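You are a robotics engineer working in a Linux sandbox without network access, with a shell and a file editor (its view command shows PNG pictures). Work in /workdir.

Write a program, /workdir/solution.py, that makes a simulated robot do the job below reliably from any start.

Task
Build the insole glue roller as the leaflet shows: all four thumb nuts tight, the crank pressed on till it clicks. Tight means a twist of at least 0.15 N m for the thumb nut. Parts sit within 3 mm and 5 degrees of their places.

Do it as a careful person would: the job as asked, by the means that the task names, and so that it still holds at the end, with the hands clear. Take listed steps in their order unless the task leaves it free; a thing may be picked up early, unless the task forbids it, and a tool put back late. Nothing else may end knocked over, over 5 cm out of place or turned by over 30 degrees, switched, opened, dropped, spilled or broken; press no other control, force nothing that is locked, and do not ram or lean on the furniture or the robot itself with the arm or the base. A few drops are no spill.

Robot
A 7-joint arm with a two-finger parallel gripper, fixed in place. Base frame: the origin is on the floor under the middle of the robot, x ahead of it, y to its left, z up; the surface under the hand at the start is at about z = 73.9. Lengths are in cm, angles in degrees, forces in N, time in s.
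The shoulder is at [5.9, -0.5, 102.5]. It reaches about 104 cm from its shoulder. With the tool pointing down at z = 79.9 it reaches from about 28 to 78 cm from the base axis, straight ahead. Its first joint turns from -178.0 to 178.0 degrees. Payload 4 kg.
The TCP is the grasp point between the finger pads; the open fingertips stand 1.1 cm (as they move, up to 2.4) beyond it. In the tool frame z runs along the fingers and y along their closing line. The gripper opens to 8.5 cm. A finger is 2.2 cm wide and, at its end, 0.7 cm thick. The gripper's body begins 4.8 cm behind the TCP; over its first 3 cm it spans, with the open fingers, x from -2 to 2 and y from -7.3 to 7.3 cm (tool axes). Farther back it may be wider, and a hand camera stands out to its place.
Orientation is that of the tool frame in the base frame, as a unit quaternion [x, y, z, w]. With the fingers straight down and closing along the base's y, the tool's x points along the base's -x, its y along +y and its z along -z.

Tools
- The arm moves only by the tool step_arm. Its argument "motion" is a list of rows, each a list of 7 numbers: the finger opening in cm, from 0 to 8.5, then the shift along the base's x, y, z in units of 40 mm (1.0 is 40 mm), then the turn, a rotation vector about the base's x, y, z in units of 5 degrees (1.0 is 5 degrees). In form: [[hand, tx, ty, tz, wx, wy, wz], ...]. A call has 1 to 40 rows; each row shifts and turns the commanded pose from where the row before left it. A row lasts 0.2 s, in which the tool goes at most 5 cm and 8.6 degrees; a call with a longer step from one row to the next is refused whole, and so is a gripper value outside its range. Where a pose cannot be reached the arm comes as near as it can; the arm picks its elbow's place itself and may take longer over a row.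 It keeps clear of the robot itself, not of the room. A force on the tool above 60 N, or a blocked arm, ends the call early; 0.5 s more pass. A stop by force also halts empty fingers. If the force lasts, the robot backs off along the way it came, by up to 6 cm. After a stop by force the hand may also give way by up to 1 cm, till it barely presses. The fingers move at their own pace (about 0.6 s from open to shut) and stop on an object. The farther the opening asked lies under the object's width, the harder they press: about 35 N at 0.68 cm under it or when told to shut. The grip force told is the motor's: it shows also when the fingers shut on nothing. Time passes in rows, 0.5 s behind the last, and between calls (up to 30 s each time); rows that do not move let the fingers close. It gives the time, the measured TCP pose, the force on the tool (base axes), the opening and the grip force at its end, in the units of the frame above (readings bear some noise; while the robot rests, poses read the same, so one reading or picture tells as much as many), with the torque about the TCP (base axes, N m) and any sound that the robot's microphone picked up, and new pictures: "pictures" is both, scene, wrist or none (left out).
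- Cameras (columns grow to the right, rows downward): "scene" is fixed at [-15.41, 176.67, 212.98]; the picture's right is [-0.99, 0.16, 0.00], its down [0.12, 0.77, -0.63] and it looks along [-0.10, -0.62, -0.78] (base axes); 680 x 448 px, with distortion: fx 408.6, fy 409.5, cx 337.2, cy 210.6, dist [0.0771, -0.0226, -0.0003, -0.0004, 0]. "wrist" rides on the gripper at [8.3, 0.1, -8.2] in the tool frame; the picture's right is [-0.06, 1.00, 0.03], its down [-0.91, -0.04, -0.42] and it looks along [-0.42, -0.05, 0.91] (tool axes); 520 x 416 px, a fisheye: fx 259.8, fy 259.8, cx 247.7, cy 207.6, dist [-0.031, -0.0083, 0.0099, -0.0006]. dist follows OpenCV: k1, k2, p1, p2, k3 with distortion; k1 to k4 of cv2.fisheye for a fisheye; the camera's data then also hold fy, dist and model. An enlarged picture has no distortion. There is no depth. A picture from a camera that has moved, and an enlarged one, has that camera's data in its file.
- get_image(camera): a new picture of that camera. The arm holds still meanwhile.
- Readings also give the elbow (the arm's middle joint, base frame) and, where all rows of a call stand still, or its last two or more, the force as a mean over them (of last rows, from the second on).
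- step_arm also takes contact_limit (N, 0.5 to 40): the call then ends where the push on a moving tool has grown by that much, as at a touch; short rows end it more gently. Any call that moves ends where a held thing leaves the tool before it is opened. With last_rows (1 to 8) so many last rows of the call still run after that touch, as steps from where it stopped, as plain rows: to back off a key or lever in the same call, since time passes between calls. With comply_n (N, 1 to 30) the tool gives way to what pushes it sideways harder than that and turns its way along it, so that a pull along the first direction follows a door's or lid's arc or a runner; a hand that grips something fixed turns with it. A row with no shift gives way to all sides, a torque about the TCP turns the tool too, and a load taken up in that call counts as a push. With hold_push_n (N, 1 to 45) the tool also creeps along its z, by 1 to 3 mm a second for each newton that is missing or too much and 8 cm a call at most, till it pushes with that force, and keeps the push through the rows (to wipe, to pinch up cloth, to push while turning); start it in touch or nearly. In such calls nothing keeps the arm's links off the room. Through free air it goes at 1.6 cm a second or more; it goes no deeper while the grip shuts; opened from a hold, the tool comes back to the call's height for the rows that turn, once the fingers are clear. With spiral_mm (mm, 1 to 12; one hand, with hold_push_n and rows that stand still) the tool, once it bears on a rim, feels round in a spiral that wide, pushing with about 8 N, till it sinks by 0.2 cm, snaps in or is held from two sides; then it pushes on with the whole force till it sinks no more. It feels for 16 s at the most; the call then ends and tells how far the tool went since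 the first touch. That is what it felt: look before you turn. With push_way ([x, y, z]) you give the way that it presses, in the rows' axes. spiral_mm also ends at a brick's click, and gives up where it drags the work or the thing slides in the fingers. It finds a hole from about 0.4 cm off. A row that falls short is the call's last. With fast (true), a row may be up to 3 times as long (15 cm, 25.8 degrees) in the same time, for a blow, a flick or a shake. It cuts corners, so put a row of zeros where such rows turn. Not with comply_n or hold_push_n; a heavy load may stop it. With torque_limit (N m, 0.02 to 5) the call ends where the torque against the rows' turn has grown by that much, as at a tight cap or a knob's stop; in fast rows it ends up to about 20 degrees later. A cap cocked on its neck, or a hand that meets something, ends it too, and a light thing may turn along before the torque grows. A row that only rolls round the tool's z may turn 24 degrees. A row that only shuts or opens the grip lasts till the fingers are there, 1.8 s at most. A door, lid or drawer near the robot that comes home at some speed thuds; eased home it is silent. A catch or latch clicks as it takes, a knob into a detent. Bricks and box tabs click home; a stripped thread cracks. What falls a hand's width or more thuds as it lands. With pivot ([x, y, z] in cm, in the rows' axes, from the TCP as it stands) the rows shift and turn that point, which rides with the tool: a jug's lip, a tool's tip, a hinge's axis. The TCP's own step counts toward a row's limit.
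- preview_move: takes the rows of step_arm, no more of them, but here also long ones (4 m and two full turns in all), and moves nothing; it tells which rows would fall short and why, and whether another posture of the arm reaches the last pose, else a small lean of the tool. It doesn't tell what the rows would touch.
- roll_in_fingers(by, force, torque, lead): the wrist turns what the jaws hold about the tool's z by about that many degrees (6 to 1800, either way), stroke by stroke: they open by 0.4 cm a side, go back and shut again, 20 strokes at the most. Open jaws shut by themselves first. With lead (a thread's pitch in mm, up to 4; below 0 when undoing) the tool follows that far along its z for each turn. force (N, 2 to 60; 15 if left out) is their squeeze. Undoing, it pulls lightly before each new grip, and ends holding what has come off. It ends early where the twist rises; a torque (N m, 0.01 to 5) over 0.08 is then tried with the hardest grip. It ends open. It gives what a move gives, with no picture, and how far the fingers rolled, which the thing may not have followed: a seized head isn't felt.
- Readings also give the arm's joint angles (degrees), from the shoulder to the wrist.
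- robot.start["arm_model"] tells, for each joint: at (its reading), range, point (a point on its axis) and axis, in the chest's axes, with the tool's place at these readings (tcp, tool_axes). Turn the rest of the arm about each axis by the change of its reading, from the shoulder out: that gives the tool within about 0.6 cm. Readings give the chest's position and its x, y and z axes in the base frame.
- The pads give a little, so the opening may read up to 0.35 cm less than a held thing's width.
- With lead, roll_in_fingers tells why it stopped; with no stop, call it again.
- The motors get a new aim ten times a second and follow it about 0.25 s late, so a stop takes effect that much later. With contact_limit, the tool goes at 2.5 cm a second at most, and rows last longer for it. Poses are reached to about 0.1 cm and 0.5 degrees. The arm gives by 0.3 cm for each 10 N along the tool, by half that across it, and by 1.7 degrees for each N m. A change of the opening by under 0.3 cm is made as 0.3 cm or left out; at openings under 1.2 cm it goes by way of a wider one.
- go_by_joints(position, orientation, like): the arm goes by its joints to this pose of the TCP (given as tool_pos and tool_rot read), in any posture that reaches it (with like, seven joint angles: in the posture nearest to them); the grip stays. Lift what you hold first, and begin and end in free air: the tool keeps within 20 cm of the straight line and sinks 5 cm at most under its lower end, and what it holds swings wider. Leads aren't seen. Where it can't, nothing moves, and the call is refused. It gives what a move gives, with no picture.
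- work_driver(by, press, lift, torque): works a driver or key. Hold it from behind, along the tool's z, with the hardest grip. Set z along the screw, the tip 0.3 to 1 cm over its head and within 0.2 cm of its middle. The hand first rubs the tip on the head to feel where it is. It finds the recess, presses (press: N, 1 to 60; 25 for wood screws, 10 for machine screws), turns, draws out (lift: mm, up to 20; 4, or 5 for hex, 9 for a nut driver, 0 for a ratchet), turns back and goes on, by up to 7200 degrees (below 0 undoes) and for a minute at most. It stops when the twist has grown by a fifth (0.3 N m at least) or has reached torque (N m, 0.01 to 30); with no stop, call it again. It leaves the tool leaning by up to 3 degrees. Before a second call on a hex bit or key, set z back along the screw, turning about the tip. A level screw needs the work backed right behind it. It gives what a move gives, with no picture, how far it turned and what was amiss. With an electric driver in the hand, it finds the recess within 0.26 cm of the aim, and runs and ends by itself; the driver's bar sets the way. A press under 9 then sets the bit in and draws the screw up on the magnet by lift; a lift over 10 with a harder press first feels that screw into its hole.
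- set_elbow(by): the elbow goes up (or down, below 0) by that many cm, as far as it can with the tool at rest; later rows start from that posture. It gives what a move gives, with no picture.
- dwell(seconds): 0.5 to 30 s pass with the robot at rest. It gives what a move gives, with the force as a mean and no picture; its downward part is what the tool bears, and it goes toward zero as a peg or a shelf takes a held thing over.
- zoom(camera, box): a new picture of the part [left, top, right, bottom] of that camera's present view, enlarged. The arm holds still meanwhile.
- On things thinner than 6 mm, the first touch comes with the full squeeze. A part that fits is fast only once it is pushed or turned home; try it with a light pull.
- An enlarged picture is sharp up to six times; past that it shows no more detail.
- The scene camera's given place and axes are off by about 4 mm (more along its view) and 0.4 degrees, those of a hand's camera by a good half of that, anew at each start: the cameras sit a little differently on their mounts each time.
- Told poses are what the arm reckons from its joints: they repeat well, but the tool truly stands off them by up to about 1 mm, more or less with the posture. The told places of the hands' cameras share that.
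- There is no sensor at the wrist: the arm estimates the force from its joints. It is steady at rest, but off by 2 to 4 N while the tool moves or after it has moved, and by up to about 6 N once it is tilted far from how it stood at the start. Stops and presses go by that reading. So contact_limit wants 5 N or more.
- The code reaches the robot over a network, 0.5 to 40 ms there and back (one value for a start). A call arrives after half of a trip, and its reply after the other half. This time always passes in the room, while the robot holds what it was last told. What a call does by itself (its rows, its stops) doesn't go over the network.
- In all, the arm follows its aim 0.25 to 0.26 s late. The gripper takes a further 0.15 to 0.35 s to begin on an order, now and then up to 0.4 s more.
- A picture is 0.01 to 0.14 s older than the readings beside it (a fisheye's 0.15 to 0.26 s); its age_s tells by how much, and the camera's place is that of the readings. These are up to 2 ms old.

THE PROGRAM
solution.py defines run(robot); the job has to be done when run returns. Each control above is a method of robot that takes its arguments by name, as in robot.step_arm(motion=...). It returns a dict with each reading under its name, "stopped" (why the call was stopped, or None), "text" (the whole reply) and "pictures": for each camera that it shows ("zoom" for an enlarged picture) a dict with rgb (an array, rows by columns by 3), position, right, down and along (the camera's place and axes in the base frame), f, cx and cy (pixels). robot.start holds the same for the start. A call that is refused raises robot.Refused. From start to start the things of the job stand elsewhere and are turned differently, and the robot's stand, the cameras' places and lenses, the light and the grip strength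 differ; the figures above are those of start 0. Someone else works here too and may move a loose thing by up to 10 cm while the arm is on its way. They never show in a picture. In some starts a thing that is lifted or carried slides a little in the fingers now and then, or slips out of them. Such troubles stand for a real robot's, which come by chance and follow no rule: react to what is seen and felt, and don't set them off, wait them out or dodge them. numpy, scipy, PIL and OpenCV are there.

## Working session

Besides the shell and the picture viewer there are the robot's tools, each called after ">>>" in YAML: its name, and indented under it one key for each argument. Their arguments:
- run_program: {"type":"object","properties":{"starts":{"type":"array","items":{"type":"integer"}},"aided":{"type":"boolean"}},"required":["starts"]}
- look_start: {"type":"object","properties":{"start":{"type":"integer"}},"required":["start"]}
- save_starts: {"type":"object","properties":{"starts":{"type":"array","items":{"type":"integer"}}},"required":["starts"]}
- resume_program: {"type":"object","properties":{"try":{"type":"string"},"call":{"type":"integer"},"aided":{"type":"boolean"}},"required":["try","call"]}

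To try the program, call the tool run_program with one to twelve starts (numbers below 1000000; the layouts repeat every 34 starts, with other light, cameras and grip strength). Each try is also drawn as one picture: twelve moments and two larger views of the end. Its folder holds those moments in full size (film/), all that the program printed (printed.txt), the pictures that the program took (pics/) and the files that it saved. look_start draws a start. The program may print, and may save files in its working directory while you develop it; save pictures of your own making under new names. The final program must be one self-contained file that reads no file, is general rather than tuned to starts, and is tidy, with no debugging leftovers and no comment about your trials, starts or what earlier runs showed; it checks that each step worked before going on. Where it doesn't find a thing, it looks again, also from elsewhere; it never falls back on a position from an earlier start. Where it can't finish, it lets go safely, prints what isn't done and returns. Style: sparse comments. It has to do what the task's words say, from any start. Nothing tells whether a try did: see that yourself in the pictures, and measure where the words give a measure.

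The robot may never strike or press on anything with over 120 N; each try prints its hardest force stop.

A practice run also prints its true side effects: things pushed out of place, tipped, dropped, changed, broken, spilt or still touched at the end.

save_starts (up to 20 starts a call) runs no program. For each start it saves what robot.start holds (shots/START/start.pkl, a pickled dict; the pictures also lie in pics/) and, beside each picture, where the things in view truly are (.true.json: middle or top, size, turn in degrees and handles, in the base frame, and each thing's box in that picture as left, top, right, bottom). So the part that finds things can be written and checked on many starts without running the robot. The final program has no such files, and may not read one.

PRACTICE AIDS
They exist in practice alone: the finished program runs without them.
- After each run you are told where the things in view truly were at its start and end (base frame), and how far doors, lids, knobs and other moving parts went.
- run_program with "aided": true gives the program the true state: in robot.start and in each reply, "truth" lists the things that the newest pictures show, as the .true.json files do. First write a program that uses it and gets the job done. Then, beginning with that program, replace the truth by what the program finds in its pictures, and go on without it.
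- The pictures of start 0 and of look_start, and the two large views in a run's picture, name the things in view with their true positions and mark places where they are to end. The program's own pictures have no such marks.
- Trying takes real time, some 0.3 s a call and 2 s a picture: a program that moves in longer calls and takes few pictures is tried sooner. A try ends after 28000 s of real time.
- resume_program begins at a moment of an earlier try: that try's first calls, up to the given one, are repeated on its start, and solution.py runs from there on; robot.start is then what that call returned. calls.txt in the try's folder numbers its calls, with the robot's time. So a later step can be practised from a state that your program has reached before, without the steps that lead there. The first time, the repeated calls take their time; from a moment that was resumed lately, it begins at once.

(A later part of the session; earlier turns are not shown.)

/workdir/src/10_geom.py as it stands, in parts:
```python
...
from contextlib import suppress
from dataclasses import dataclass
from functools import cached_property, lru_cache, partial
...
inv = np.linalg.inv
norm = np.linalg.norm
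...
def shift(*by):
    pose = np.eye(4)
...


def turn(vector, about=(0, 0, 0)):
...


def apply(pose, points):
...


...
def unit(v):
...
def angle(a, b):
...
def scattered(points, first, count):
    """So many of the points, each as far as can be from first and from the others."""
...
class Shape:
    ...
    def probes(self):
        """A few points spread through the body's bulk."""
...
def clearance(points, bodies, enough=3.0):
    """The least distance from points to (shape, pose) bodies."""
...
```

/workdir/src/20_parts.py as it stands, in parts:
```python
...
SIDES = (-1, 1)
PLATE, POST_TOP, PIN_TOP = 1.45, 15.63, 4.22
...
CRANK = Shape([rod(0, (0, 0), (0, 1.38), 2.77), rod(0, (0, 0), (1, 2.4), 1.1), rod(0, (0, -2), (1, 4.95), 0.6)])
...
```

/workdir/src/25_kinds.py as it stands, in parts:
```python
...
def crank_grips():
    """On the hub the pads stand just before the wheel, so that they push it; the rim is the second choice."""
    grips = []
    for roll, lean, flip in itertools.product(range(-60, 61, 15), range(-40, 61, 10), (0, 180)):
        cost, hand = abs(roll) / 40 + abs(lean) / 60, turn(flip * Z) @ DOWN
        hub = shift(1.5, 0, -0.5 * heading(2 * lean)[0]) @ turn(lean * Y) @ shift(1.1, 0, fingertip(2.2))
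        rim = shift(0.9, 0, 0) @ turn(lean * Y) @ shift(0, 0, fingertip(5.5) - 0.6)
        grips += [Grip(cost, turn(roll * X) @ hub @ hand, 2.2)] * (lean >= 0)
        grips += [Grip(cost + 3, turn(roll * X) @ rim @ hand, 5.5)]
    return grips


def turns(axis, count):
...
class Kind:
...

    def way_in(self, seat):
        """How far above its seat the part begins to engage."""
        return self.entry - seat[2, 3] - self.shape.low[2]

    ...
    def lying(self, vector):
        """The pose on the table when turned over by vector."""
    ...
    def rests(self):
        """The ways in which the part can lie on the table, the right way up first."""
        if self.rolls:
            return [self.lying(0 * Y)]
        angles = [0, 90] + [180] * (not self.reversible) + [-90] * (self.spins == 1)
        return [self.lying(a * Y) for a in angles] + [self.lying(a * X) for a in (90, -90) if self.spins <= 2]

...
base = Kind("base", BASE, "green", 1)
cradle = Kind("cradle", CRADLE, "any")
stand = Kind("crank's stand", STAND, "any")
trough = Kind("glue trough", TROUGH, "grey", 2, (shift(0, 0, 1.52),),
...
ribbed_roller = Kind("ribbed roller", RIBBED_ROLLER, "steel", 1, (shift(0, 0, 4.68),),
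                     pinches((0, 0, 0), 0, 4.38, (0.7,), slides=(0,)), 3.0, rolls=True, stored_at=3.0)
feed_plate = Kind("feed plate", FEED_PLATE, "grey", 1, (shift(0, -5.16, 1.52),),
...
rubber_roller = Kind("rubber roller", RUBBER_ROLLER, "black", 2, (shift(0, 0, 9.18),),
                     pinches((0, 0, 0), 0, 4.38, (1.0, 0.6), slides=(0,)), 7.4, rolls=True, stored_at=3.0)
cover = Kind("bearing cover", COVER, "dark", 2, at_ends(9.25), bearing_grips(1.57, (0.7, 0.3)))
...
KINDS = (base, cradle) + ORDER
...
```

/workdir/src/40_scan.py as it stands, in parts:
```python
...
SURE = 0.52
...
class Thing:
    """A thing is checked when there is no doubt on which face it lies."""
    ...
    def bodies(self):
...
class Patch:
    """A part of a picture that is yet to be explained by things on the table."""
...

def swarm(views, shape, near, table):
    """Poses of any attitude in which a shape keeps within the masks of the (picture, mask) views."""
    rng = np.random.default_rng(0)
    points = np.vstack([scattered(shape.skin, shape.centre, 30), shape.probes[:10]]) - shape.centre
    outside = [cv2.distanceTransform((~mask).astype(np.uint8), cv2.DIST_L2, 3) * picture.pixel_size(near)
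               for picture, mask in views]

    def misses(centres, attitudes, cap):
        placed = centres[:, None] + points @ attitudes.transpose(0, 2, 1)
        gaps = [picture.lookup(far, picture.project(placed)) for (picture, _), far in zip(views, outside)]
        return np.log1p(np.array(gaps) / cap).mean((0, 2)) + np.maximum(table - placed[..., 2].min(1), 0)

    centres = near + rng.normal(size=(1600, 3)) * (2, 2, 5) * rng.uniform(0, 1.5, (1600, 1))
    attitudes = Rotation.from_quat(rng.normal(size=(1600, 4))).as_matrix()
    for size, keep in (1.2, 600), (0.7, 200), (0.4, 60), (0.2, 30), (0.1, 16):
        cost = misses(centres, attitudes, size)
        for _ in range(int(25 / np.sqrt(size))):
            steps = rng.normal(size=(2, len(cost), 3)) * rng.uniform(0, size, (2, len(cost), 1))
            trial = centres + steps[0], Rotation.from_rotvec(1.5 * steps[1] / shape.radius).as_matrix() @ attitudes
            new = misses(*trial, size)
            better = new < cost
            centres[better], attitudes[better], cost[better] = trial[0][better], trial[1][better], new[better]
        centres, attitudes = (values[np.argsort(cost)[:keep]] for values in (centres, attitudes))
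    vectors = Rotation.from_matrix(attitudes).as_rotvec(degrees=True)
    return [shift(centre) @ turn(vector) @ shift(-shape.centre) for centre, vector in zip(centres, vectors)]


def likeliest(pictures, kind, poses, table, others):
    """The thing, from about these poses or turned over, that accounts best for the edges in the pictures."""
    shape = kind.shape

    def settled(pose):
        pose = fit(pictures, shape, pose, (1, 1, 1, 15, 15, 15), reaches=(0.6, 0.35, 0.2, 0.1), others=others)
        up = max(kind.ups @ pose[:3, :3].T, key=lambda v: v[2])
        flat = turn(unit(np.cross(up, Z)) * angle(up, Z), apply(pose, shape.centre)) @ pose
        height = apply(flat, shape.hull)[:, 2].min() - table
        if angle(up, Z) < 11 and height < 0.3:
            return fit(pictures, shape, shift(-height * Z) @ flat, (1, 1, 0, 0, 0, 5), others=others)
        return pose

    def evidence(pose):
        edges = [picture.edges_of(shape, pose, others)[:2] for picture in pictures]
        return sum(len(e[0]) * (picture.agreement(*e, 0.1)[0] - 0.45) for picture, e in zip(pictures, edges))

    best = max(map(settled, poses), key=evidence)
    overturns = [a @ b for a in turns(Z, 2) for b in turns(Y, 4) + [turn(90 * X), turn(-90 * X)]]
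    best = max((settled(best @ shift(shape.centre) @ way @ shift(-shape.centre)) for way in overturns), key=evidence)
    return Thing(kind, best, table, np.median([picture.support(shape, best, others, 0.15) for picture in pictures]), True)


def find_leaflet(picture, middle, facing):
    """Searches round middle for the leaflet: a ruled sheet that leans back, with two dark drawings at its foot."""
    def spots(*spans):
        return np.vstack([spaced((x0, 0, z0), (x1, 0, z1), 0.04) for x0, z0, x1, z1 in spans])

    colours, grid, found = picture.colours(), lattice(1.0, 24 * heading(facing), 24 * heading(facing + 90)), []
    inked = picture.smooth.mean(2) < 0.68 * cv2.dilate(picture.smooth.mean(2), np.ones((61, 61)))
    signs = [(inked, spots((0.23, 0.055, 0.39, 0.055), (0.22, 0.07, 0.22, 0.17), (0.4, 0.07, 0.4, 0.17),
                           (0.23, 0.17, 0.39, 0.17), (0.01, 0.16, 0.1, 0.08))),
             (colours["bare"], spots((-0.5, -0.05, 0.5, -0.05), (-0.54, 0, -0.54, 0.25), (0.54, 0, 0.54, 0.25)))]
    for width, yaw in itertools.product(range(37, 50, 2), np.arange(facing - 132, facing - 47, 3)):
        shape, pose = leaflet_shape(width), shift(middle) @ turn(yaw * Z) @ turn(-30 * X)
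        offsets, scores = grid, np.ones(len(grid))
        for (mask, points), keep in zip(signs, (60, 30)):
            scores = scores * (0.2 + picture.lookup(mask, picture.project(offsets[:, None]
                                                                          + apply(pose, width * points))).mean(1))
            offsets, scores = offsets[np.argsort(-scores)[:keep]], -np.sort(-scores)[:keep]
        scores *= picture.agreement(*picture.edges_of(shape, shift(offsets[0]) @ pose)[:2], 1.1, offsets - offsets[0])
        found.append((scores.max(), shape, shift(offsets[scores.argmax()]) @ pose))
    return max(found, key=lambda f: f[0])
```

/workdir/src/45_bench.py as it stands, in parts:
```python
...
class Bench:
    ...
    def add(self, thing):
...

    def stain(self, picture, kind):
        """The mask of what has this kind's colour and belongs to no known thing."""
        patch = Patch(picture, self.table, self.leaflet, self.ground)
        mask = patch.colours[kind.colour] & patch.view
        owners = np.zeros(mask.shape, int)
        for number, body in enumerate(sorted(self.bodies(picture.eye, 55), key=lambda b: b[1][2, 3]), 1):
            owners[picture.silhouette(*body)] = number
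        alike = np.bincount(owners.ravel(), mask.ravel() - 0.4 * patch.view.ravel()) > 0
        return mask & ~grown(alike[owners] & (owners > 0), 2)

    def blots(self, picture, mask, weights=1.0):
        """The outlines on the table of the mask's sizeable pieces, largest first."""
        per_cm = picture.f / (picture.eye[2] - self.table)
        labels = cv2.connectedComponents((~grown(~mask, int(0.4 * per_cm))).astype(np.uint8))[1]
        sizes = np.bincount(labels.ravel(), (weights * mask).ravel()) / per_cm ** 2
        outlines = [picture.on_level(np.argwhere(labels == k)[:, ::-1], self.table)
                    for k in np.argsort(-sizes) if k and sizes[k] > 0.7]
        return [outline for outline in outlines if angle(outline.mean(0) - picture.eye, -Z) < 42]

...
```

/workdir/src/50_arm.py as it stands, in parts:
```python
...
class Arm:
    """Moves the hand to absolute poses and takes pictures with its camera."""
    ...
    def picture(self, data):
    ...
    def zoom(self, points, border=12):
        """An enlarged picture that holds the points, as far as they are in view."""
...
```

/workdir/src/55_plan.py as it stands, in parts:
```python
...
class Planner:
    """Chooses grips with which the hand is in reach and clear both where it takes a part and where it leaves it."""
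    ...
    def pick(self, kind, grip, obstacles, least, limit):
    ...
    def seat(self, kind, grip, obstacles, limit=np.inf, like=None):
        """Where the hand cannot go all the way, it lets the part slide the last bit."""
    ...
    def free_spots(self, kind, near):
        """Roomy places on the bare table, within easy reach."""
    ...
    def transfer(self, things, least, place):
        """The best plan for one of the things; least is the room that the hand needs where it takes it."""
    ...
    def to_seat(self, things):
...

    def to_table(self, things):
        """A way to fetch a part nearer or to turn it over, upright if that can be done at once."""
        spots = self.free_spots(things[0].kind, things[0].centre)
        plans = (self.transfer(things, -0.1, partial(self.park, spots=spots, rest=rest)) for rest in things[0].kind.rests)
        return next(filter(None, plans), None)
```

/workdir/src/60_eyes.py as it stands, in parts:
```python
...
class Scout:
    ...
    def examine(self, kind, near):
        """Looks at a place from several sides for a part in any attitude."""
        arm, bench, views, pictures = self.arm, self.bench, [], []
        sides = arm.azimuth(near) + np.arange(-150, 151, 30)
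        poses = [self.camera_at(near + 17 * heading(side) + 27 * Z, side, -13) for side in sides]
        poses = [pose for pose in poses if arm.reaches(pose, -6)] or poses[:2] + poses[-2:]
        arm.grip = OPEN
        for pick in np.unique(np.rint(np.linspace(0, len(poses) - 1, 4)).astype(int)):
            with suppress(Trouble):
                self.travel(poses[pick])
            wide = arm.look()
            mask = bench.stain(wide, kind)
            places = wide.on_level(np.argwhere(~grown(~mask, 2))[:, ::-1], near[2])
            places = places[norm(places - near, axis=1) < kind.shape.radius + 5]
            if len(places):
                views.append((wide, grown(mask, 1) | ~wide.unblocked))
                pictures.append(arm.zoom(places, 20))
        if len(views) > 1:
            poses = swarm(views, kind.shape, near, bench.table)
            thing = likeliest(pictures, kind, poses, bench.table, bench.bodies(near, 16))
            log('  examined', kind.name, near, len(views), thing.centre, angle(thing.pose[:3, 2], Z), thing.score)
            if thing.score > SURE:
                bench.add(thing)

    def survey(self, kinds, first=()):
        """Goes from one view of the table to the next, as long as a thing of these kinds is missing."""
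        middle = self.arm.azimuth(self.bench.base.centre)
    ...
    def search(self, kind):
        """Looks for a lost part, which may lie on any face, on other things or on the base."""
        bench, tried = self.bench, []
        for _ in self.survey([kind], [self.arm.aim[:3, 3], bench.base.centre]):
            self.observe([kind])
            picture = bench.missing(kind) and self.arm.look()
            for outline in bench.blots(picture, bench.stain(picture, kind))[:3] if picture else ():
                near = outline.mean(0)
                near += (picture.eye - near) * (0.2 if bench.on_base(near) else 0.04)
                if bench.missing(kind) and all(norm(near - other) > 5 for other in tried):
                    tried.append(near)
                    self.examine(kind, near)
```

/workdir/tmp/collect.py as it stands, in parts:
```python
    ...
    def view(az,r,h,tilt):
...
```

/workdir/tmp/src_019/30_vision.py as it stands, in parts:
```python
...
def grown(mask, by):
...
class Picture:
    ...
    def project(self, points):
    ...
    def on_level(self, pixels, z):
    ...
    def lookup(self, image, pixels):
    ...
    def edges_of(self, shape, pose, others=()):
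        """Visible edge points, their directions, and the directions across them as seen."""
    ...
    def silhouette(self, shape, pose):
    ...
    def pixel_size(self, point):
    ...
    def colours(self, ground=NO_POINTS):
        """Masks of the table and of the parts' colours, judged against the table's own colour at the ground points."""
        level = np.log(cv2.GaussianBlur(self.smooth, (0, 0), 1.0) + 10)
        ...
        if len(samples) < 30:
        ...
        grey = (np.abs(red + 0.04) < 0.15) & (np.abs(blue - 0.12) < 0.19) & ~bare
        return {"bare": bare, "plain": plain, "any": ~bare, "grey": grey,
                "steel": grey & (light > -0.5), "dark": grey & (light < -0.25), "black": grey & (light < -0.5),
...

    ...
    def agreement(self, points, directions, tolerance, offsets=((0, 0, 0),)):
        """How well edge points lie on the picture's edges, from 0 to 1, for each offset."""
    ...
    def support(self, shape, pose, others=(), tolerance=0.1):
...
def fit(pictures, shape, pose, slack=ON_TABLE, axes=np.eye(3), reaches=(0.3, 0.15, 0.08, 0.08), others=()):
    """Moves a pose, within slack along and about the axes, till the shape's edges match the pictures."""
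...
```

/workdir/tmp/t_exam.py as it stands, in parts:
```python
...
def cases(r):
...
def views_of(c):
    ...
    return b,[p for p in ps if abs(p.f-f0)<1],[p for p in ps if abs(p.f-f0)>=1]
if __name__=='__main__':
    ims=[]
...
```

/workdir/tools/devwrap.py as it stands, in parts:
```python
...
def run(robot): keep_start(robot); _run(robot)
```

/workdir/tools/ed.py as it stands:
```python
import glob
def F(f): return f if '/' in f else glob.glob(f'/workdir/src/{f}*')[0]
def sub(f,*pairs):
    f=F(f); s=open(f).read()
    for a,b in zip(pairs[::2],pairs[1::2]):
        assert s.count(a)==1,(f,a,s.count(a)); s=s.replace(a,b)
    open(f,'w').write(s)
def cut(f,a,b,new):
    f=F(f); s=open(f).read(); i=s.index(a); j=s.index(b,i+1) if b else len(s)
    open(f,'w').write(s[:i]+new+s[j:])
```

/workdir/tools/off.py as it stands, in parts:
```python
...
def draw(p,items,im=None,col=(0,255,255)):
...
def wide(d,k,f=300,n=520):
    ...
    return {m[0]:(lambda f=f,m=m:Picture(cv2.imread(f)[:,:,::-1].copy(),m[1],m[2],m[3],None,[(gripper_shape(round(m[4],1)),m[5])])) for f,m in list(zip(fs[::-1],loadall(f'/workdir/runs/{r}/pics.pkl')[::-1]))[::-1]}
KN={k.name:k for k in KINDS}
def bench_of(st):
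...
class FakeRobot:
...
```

View /workdir/tmp/a.png

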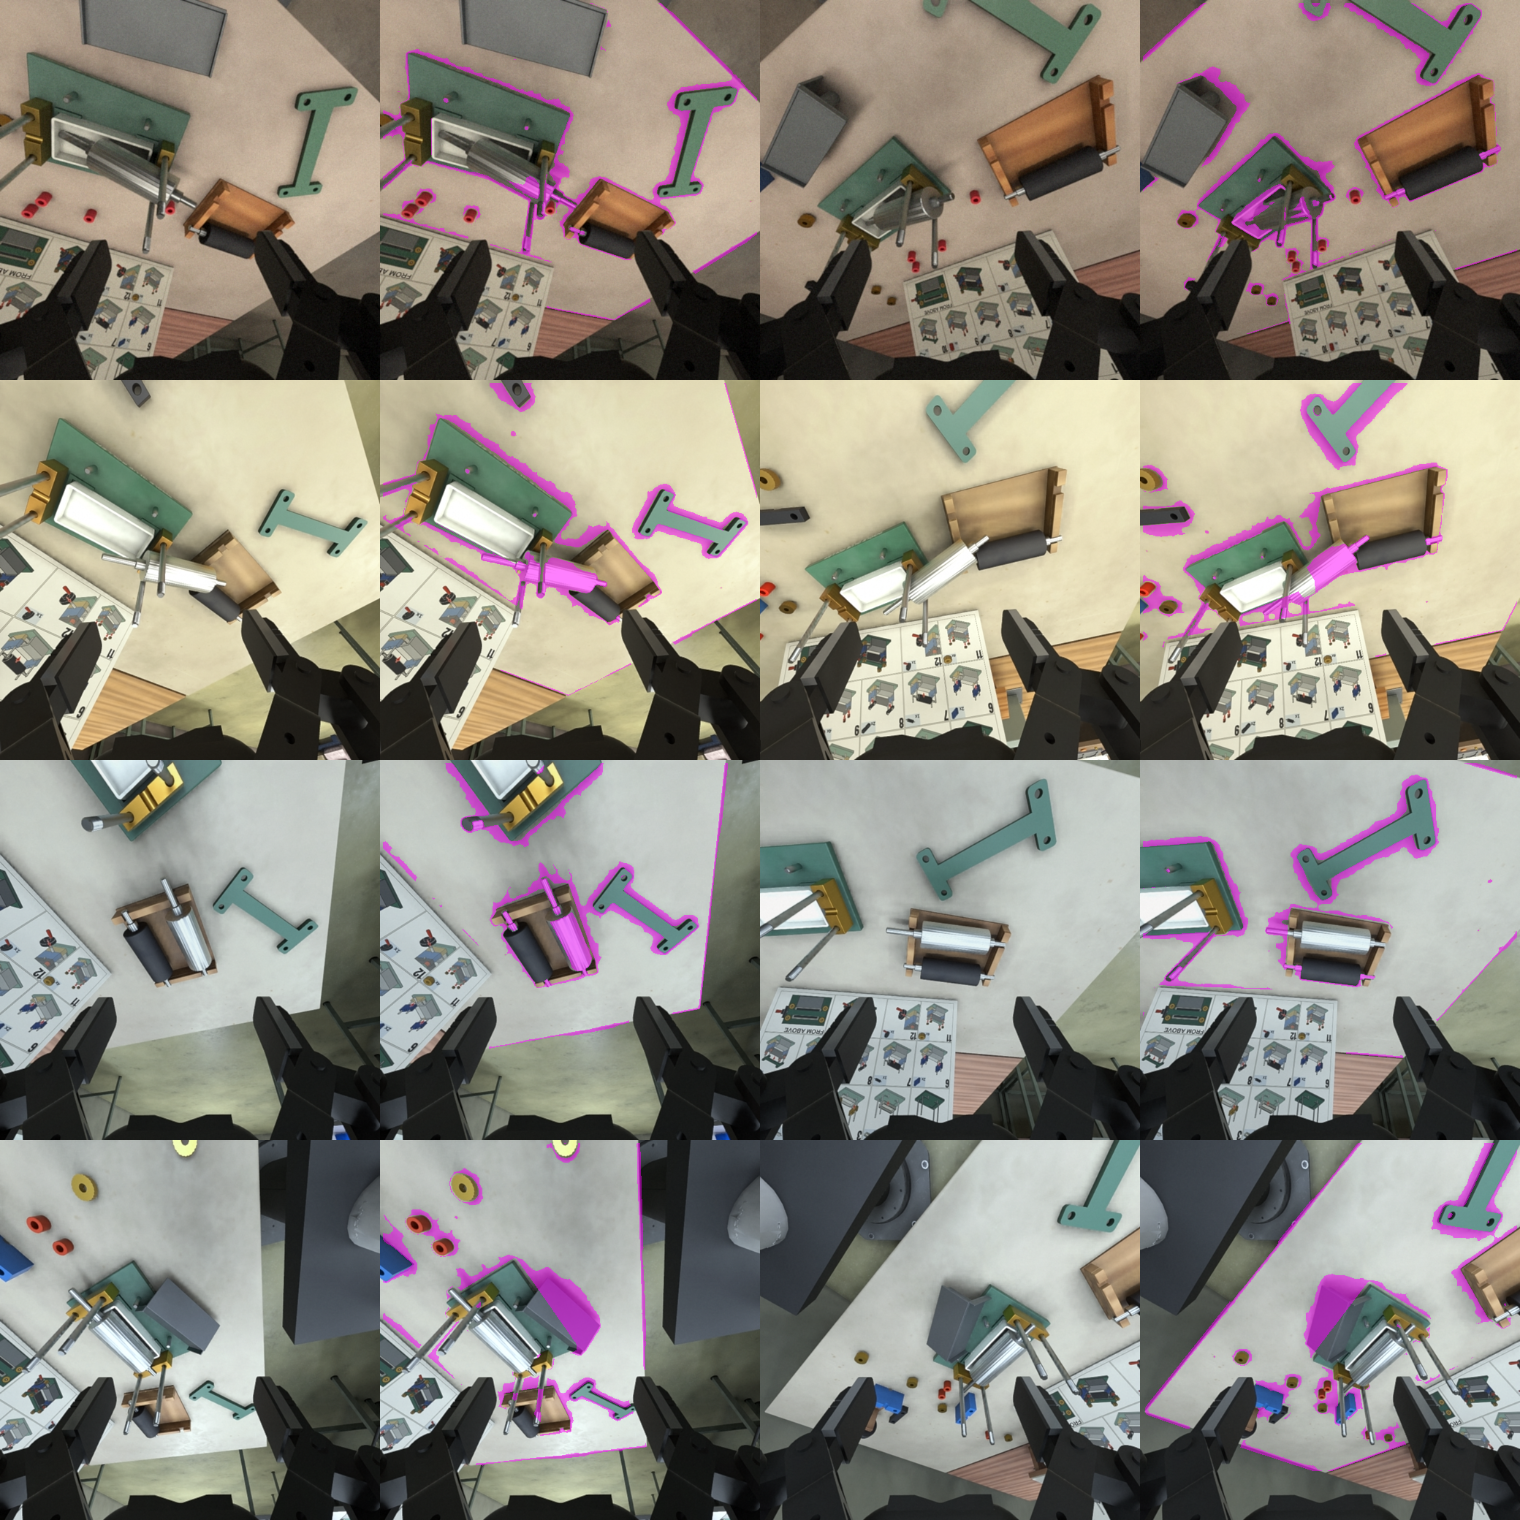

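```bash
cd /workdir && PYTHONPATH=tools python - <<'E'
from ed import *
cut('45','    def stain(','    def blots(','''    def stain(self, picture, kind):
        """Masks of what has this kind's colour and belongs to no known thing, and of where that cannot be told."""
        patch = Patch(picture, self.table, self.leaflet, self.ground)
        alike, known = [other.shape for other in KINDS + (stand,) if kind.resembles(other)], np.zeros_like(patch.view)
        for shape, pose in sorted(self.bodies(picture.eye, 55), key=lambda body: body[1][2, 3]):
            known[picture.silhouette(shape, pose)] = shape in alike
        mask = patch.colours[kind.colour] & patch.view & ~grown(known, 2)
        return grown(~grown(~mask, 2), 3), (patch.colours[kind.colour] & grown(known, 2)) | ~picture.unblocked

''')
sub('25','''    def way_in(''','''    def resembles(self, other):
        families = {"grey", "steel", "dark", "black"}, {"brass", "wood"}, {"red", "wood"}, {self.colour}
        return any({self.colour, other.colour} <= family for family in families)

    def way_in(''','CRADLE, "any"','CRADLE, "wood"','STAND, "any"','STAND, "wood"')
sub('30','"any": ~bare','"wood": ~bare')
cut('40','def swarm(','    centres = near +','''def swarm(views, shape, near, table):
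    """Poses of any attitude in which a shape keeps within the stains of all (picture, stain, unknown) views."""
    def distances(mask):
        return cv2.distanceTransform((~mask).astype(np.uint8), cv2.DIST_L2, 3)

    def misses(centres, attitudes, size):
        placed = centres[:, None] + points @ attitudes.transpose(0, 2, 1)
        gaps = np.array([view[0].lookup(far, view[0].project(placed)) for view, far in zip(views, outside)]) / size
        afloat = np.maximum(np.abs(placed[..., 2].min(1) - table - POST_TOP / 2) - POST_TOP / 2, 0)
        return np.log1p((gaps + (0, 0.5)).min(3)).mean((0, 2)) + afloat

    rng = np.random.default_rng(int(1000 * norm(near)))
    points = np.vstack([scattered(shape.skin, shape.centre, 30), shape.probes[:10]]) - shape.centre
    outside = [np.dstack([*map(distances, masks)]) * picture.pixel_size(near) for picture, *masks in views]
''')
sub('40','''        edges = [picture.edges_of(shape, pose, others)[:2] for picture in pictures]
''','''        edges = [picture.edges_of(shape, pose, others)[:2] for picture in pictures]
        if clearance(apply(pose, shape.probes), others) < -0.3 or not any(len(e[0]) > 12 for e in edges):
            return -np.inf
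''','''    best = max((settled(best @ shift(shape.centre) @ way @ shift(-shape.centre)) for way in overturns), key=evidence)
    return Thing(kind, best, table, np.median([picture.support(shape, best, others, 0.15) for picture in pictures]), True)
''','''    middle = shift(shape.probes.mean(0))
    best = max((settled(best @ middle @ way @ inv(middle)) for way in overturns), key=evidence)
    score = np.median([picture.support(shape, best, others, 0.15) for picture in pictures])
    return Thing(kind, best, table, score * (evidence(best) > 0), True)
''')
sub('60','''            mask = bench.stain(wide, kind)
            places = wide.on_level(np.argwhere(~grown(~mask, 2))[:, ::-1], near[2])
''','''            stain, unknown = bench.stain(wide, kind)
            places = wide.on_level(np.argwhere(~grown(~stain, 4))[:, ::-1], near[2])
''','''                views.append((wide, grown(mask, 1) | ~wide.unblocked))
                pictures.append(arm.zoom(places, 20))''','''                views.append((wide, stain, unknown))
                pictures.append(arm.zoom(places, 15 + 3 * kind.shape.radius))''','bench.stain(picture, kind))[:3]','bench.stain(picture, kind)[0])[:3]')
E
cat > tmp/t_exam2.py <<'E'
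exec(open('/workdir/tmp/t_exam.py').read().split("if __name__")[0])
ims=[]
for a in sys.argv[1:]:
  r,ns=a.split(':'); cs=cases(r.replace('_','_start'))
  for n in map(int,ns.split(',')):
    c=[c for c in cs if c[0]==n][0]; b,W,C=views_of(c); kind,near=c[2:4]
    th=likeliest(C,kind,swarm([(w,*b.stain(w,kind)) for w in W],kind.shape,near,b.table),b.table,b.bodies(near,16))
    print(r,n,kind.name,th.centre,th.pose[2,:3],round(th.score,2),c[4])
    ims+=[cv2.resize(draw(p,[(kind.shape,th.pose)]),(300,300),interpolation=cv2.INTER_AREA) for p in (C[0],C[2%len(C)])]
while len(ims)%4: ims.append(ims[0]*0)
cv2.imwrite('/workdir/tmp/a.png',np.vstack([np.hstack(ims[i:i+4]) for i in range(0,len(ims),4)]))
E
python tmp/t_exam2.py 021_5:181 021_21:133 021_7:144,272 021_32:791,828,868,916
```

```text
021_5 181 ribbed roller [52.1   7.63 80.43] [ 0.68 -0.32  0.66] 0.0 (array([52.2,  3.4, 80. ]), 35.0, 110)
021_21 133 ribbed roller [41.8  60.3  81.24] [ 0.19  0.87 -0.46] 0.76 (array([41.8, 60.2, 81.3]), -104.0, 80)
021_7 144 ribbed roller [46.5  33.63 78.26] [0.06 0.71 0.7 ] 0.76 (array([46.6, 33.6, 78.3]), -6.0, 87)
021_7 272 feed plate [36.49  7.42 77.02] [-0.01 -0.73  0.68] 0.83 (array([36.6,  7.4, 77. ]), -60.0, 48)Traceback (most recent call last):
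  File "/workdir/tmp/t_exam2.py", line 6, in <module>
    c=[c for c in cs if c[0]==n][0]; b,W,C=views_of(c); kind,near=c[2:4]
                                           ~~~~~~~~^^^
  File "<string>", line 8, in views_of
  File "<string>", line 28, in bench_of
KeyError: "crank's stand"
```

View /workdir/tmp/a.png

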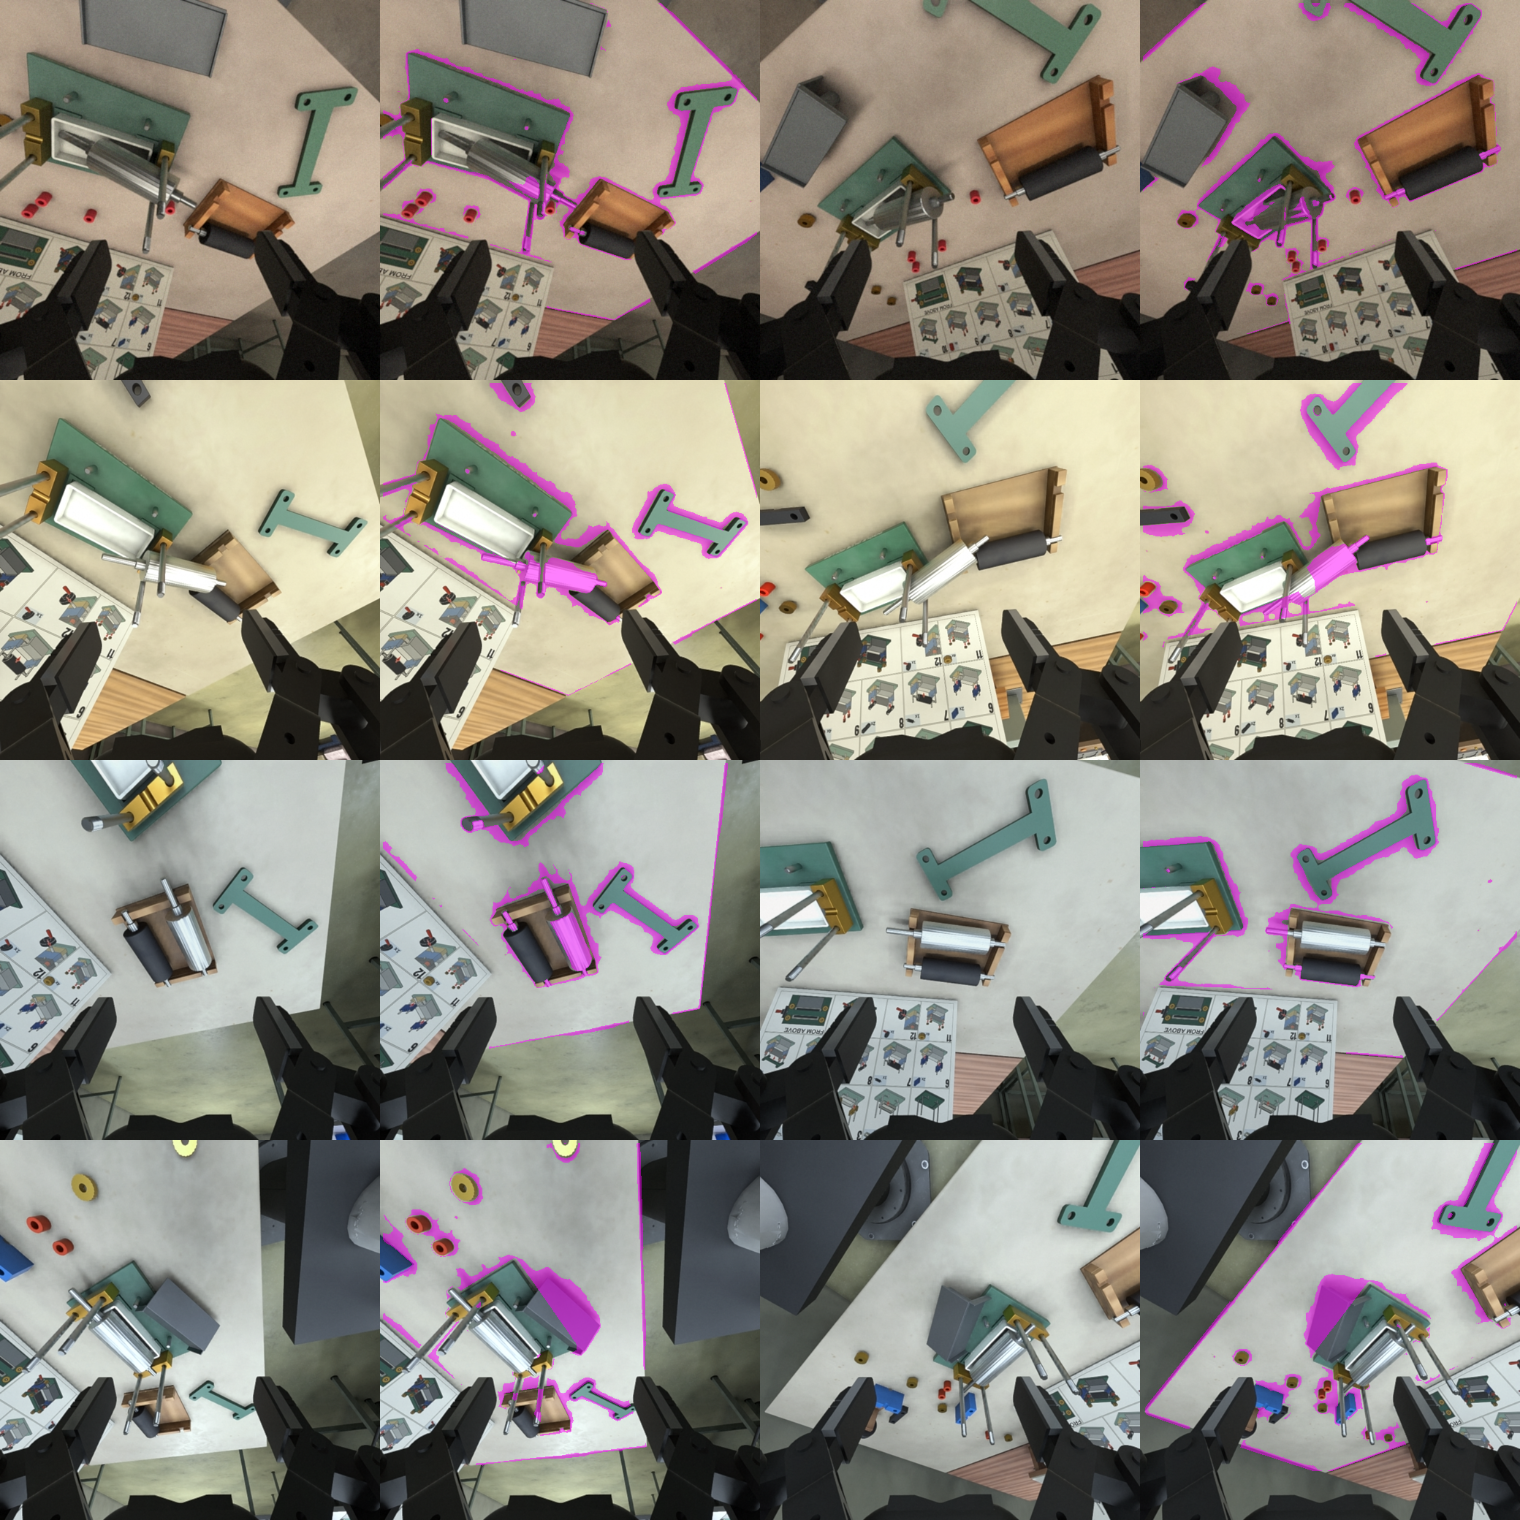

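```bash
cd /workdir && sed -i 's/for k in KINDS}/for k in KINDS+(stand,)}/' tools/off.py tools/devwrap.py && rm tmp/a.png; python tmp/t_exam2.py 021_5:210,249 021_32:791,828,868,916
```

```text
021_5 210 ribbed roller [53.56  3.91 80.29] [-0.32 -0.57 -0.76] 0.0 (array([52.2,  3.4, 80. ]), 35.0, 110)
021_5 249 ribbed roller [53.09  3.35 80.89] [-0.21 -0.27  0.94] 0.0 (array([52.2,  3.4, 80. ]), 35.0, 110)
021_32 791 crank [56.44 40.43 75.41] [-0.74  0.45  0.5 ] 0.91 []
021_32 828 crank [50.32 23.93 75.41] [-0.76  0.28  0.59] 0.88 []
021_32 868 crank [42.64  9.34 75.4 ] [-0.75  0.22  0.62] 0.87 []
021_32 916 crank [38.22 24.53 77.16] [ 0.01  0.73 -0.69] 0.9 []
```

View /workdir/tmp/a.png

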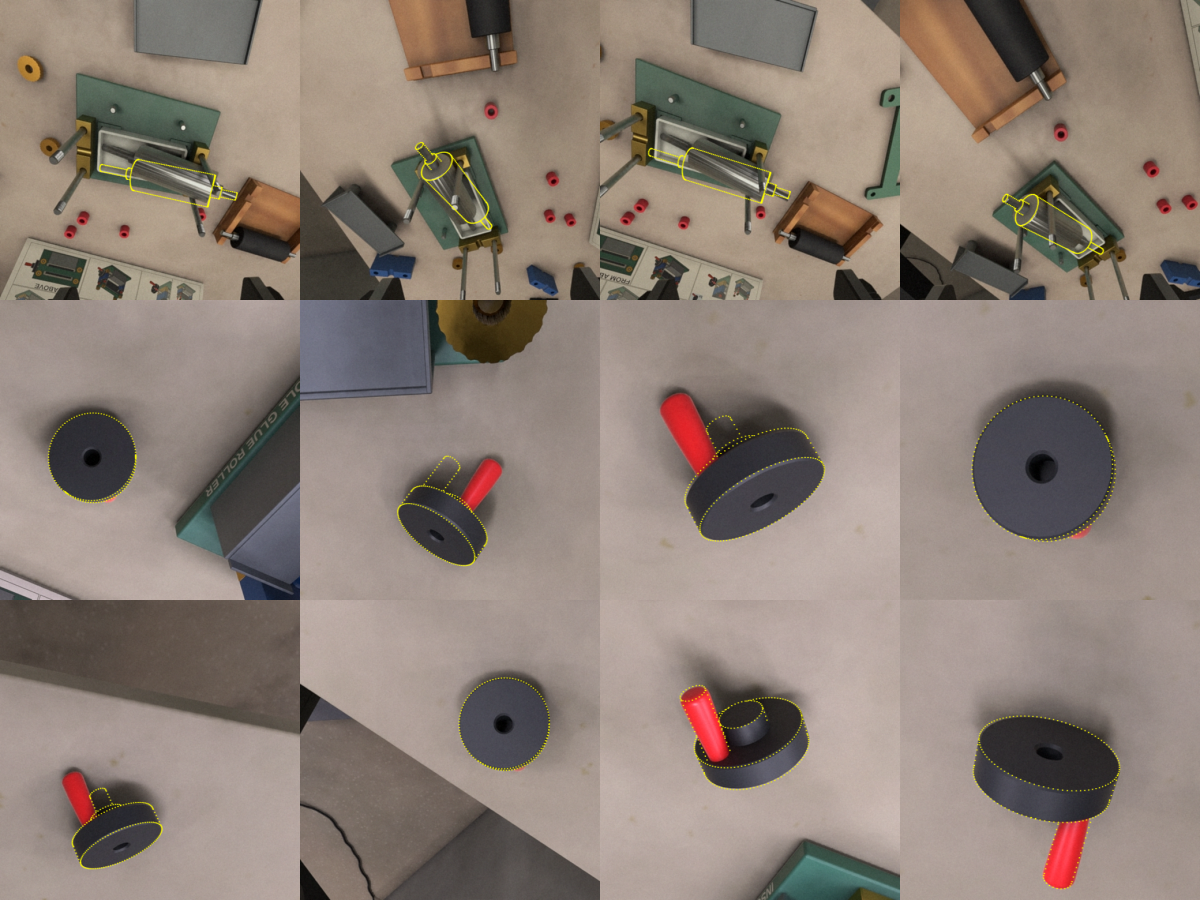

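```bash
cd /workdir && PYTHONPATH=tools python - <<'E'
from ed import *
cut('40','def likeliest(','def find_leaflet','''def likeliest(pictures, kind, poses, table, others):
    """The thing, from about these poses or turned over, that accounts best for the edges in the pictures."""
    def settled(pose):
        pose = fit(pictures, shape, pose, (1, 1, 1, 15, 15, 15), reaches=(0.6, 0.35, 0.2, 0.1), others=others)
        up = max(kind.ups @ pose[:3, :3].T, key=lambda v: v[2])
        flat = turn(unit(np.cross(up, Z)) * angle(up, Z), apply(pose, middle)) @ pose
        height = apply(flat, shape.hull)[:, 2].min() - table
        if angle(up, Z) < 11 and abs(height) < 0.3:
            return fit(pictures, shape, shift(-height * Z) @ flat, (1, 1, 0, 0, 0, 5), others=others)
        return pose

    def evidence(pose):
        edges = [picture.edges_of(shape, pose, others)[:2] for picture in pictures]
        room = min(clearance(apply(pose, shape.probes), others), apply(pose, shape.hull)[:, 2].min() - table)
        seen = sum(len(e[0]) * (picture.agreement(*e, 0.1)[0] - 0.4) for picture, e in zip(pictures, edges))
        return seen + 150 * min(0, room + 0.2)

    shape, middle, rng = kind.shape, kind.shape.probes.mean(0), np.random.default_rng(0)
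    jolts = [shift(rng.normal(0, 0.7, 3)) @ turn(rng.normal(0, 60 / shape.radius, 3)) for _ in range(12)]
    overturns = [a @ b for a in turns(Z, 2) for b in turns(Y, 4) + turns(X, 4)[1::2]]
    best = max(map(settled, poses), key=evidence)
    for ways in jolts, overturns, turns(X, 18) if kind is crank else jolts:
        best = max([best] + [settled(best @ shift(middle) @ way @ shift(-middle)) for way in ways], key=evidence)
    score = np.median([picture.support(shape, best, others, 0.15) for picture in pictures])
    return Thing(kind, best, table, score * (evidence(best) > 0), True)


''')
sub('25','range(-60, 61, 15), range(-40, 61, 10)','range(-180, 180, 15), range(-60, 91, 10)',
'''        return [self.lying(a * Y) for a in angles] + [self.lying(a * X) for a in (90, -90) if self.spins <= 2]''',
'''        return [self.lying(a * Y) for a in angles] + [self.lying(a * X) for a in (90, -90) if self.spins <= 2]''',
'''        angles = [0, 90]''','''        if self.shape is CRANK:
            return [self.lying(side * a * X) for a in range(15, 180, 30) for side in SIDES] + [self.lying(-90 * Y)]
        angles = [0, 90]''','(0.7,), slides=(0,)), 3.0','(0.7,), slides=(0, -3, 3)), 3.0','(1.0, 0.6), slides=(0,)), 7.4','(1.0, 0.6), slides=(0, -3, 3)), 7.4')
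cut('55','    def to_table(','','''    def to_table(self, things):
        """A way to fetch a part nearer or to turn it over, if possible so that it can then go onto its seat."""
        kind, first = things[0].kind, None
        spots = self.free_spots(kind, things[0].centre)
        for rest in kind.rests:
            plan = self.transfer(things, -0.1, partial(self.park, spots=spots, rest=rest))
            if plan and self.to_seat([Thing(kind, plan.place.target, self.bench.table)]):
                return plan
            first = first or plan
        return first


''')
sub('60','''            if thing.score > SURE:
                bench.add(thing)
''','''            if thing.score > SURE:
                bench.add(thing)
                return True
        return False
''','''for a part in any attitude."""''','''for a part in any attitude. Tells whether there is one."""')
sub('80','''                return self.examine(kind, thing.centre)
''','''                if not self.examine(kind, thing.centre) and thing.score > 0.75:
                    bench.add(replace(thing, checked=True))
                return None
''')
sub('10','import dataclass','import dataclass, replace')
E
time python tmp/t_exam2.py 021_5:181,210,249,379 021_32:791,828,868,916,366,634,684 021_7:272,144 021_21:133
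cat > tmp/t_prof.py <<'E'
exec(open('/workdir/tmp/t_exam.py').read().split("if __name__")[0])
import cProfile,pstats
def f():
  for r,n in (('021_start32',791),('021_start32',366),('021_start7',272),('021_start21',133)):
    c=[c for c in cases(r) if c[0]==n][0]; b,W,C=views_of(c); kind,near=c[2:4]
    th=likeliest(C,kind,swarm([(w,*b.stain(w,kind)) for w in W],kind.shape,near,b.table),b.table,b.bodies(near,16)); b.add(th)
    pl=Planner(Arm(FakeRobot(int(r.split('start')[1]))),b)
    for i in range(5):
        t=time.time(); d=pl.to_seat([th]); t1=time.time(); p=d or pl.to_table([th])
        print(kind.name,'direct' if d else 'relay',p and (p.grip.width,round(angle(p.pick.tool[:3,2],-Z)),round(angle(p.place.tool[:3,2],-Z)),p.place.target[2,:3]),round(t1-t,1),round(time.time()-t1,1),flush=True)
        if d or not p: break
        th.pose=p.place.target
cProfile.run('f()','/tmp/prof'); pstats.Stats('/tmp/prof').sort_stats('cumtime').print_stats(16)
E
python tmp/t_prof.py | cut -c1-150 | grep -v "^$"
```

```text
021_5 181 ribbed roller [52.1   7.63 80.43] [ 0.68 -0.32  0.66] 0.0 (array([52.2,  3.4, 80. ]), 35.0, 110)
021_5 210 ribbed roller [53.56  3.91 80.29] [-0.32 -0.57 -0.76] 0.0 (array([52.2,  3.4, 80. ]), 35.0, 110)
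021_5 249 ribbed roller [53.09  3.35 80.89] [-0.21 -0.27  0.94] 0.0 (array([52.2,  3.4, 80. ]), 35.0, 110)
021_5 379 ribbed roller [53.42  3.78 80.14] [-0.31  0.51 -0.8 ] 0.0 (array([52.2,  3.4, 80. ]), 35.0, 110)
021_32 791 crank [56.44 40.43 75.41] [-0.74  0.45  0.5 ] 0.91 []
021_32 828 crank [50.32 23.93 75.41] [-0.76  0.28  0.59] 0.88 []
021_32 868 crank [42.64  9.34 75.4 ] [-0.75  0.22  0.62] 0.87 []
021_32 916 crank [38.22 24.53 77.16] [ 0.01  0.73 -0.69] 0.9 []
021_32 366 bearing cover [56.27 22.5  75.29] [ 0. -0. -1.] 0.98 (array([56.3, 22.6, 75.3]), -115.0, 180)
021_32 634 top bridge [28.54 51.14 76.82] [0.19 0.05 0.98] 0.86 (array([28.5, 51.2, 76.8]), -149.0, 169)
021_32 684 thumb nut [26.39 27.78 75.25] [ 0. -0.  1.] 0.96 (array([26.4, 27.8, 75.2]), 104.0, 0)
021_7 272 feed plate [36.49  7.42 77.02] [-0.01 -0.73  0.68] 0.83 (array([36.6,  7.4, 77. ]), -60.0, 48)
021_7 144 ribbed roller [46.5  33.63 78.26] [0.06 0.71 0.7 ] 0.76 (array([46.6, 33.6, 78.3]), -6.0, 87)
021_21 133 ribbed roller [41.8  60.3  81.24] [ 0.19  0.87 -0.46] 0.76 (array([41.8, 60.2, 81.3]), -104.0, 80)
crank relay (5.5, 12, 50, array([-1.,  0.,  0.])) 0.3 0.2
crank relay (5.5, 60, 30, array([0., 0., 1.])) 0.9 0.2
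crank direct (2.2, 45, 45, array([0., 0., 1.])) 0.2 0.0
bearing cover relay (7.58, 60, 30, array([-1.,  0.,  0.])) 0.3 1.1
bearing cover relay (7.58, 0, 0, array([-1.,  0.,  0.])) 0.4 0.6
bearing cover direct (7.58, 30, 60, array([0., 0., 1.])) 0.6 0.0
feed plate relay None 0.2 1.4
ribbed roller direct (4.38, 11, 0, array([0., 0., 1.])) 0.2 0.0
Mon Jan  4 23:07:20 2027    /tmp/prof
         7820804 function calls (7801952 primitive calls) in 20.993 seconds
   Ordered by: cumulative time
   List reduced from 484 to 16 due to restriction <16>
   ncalls  tottime  percall  cumtime  percall filename:lineno(function)
        1    0.000    0.000   20.994   20.994 {built-in method builtins.exec}
        1    0.001    0.001   20.994   20.994 <string>:1(<module>)
        1    0.006    0.006   20.993   20.993 /workdir/tmp/t_prof.py:3(f)
        4    0.000    0.000    9.749    2.437 /workdir/src/40_scan.py:161(likeliest)
40443/21657    0.010    0.000    9.671    0.000 {built-in method builtins.max}
      112    0.002    0.000    7.811    0.070 /workdir/src/40_scan.py:165(settled)
      146    0.016    0.000    7.793    0.053 /workdir/src/30_vision.py:180(fit)
     2920    0.005    0.000    7.618    0.003 /workdir/src/30_vision.py:185(<genexpr>)
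     2336    0.439    0.000    7.612    0.003 /workdir/src/30_vision.py:137(misfit)
   640575    7.194    0.000    7.194    0.000 {method 'reduce' of 'numpy.ufunc' objects}
     2816    0.048    0.000    6.763    0.002 /workdir/src/30_vision.py:44(edges_of)
       21    0.011    0.001    6.598    0.314 /workdir/src/55_plan.py:98(transfer)
     2832    0.229    0.000    5.116    0.002 /workdir/src/30_vision.py:36(shows)
    40560    1.962    0.000    4.861    0.000 /workdir/src/10_geom.py:179(hides)
     2301    0.572    0.000    4.713    0.002 /workdir/src/10_geom.py:214(clearance)
     2919    0.074    0.000    4.347    0.001 /workdir/src/55_plan.py:17(room)  File "<stdin>", line 60
    ''')
    ^
SyntaxError: unterminated triple-quoted string literal (detected at line 61)

real	0m47.586s
user	0m47.517s
sys	0m0.304s
```

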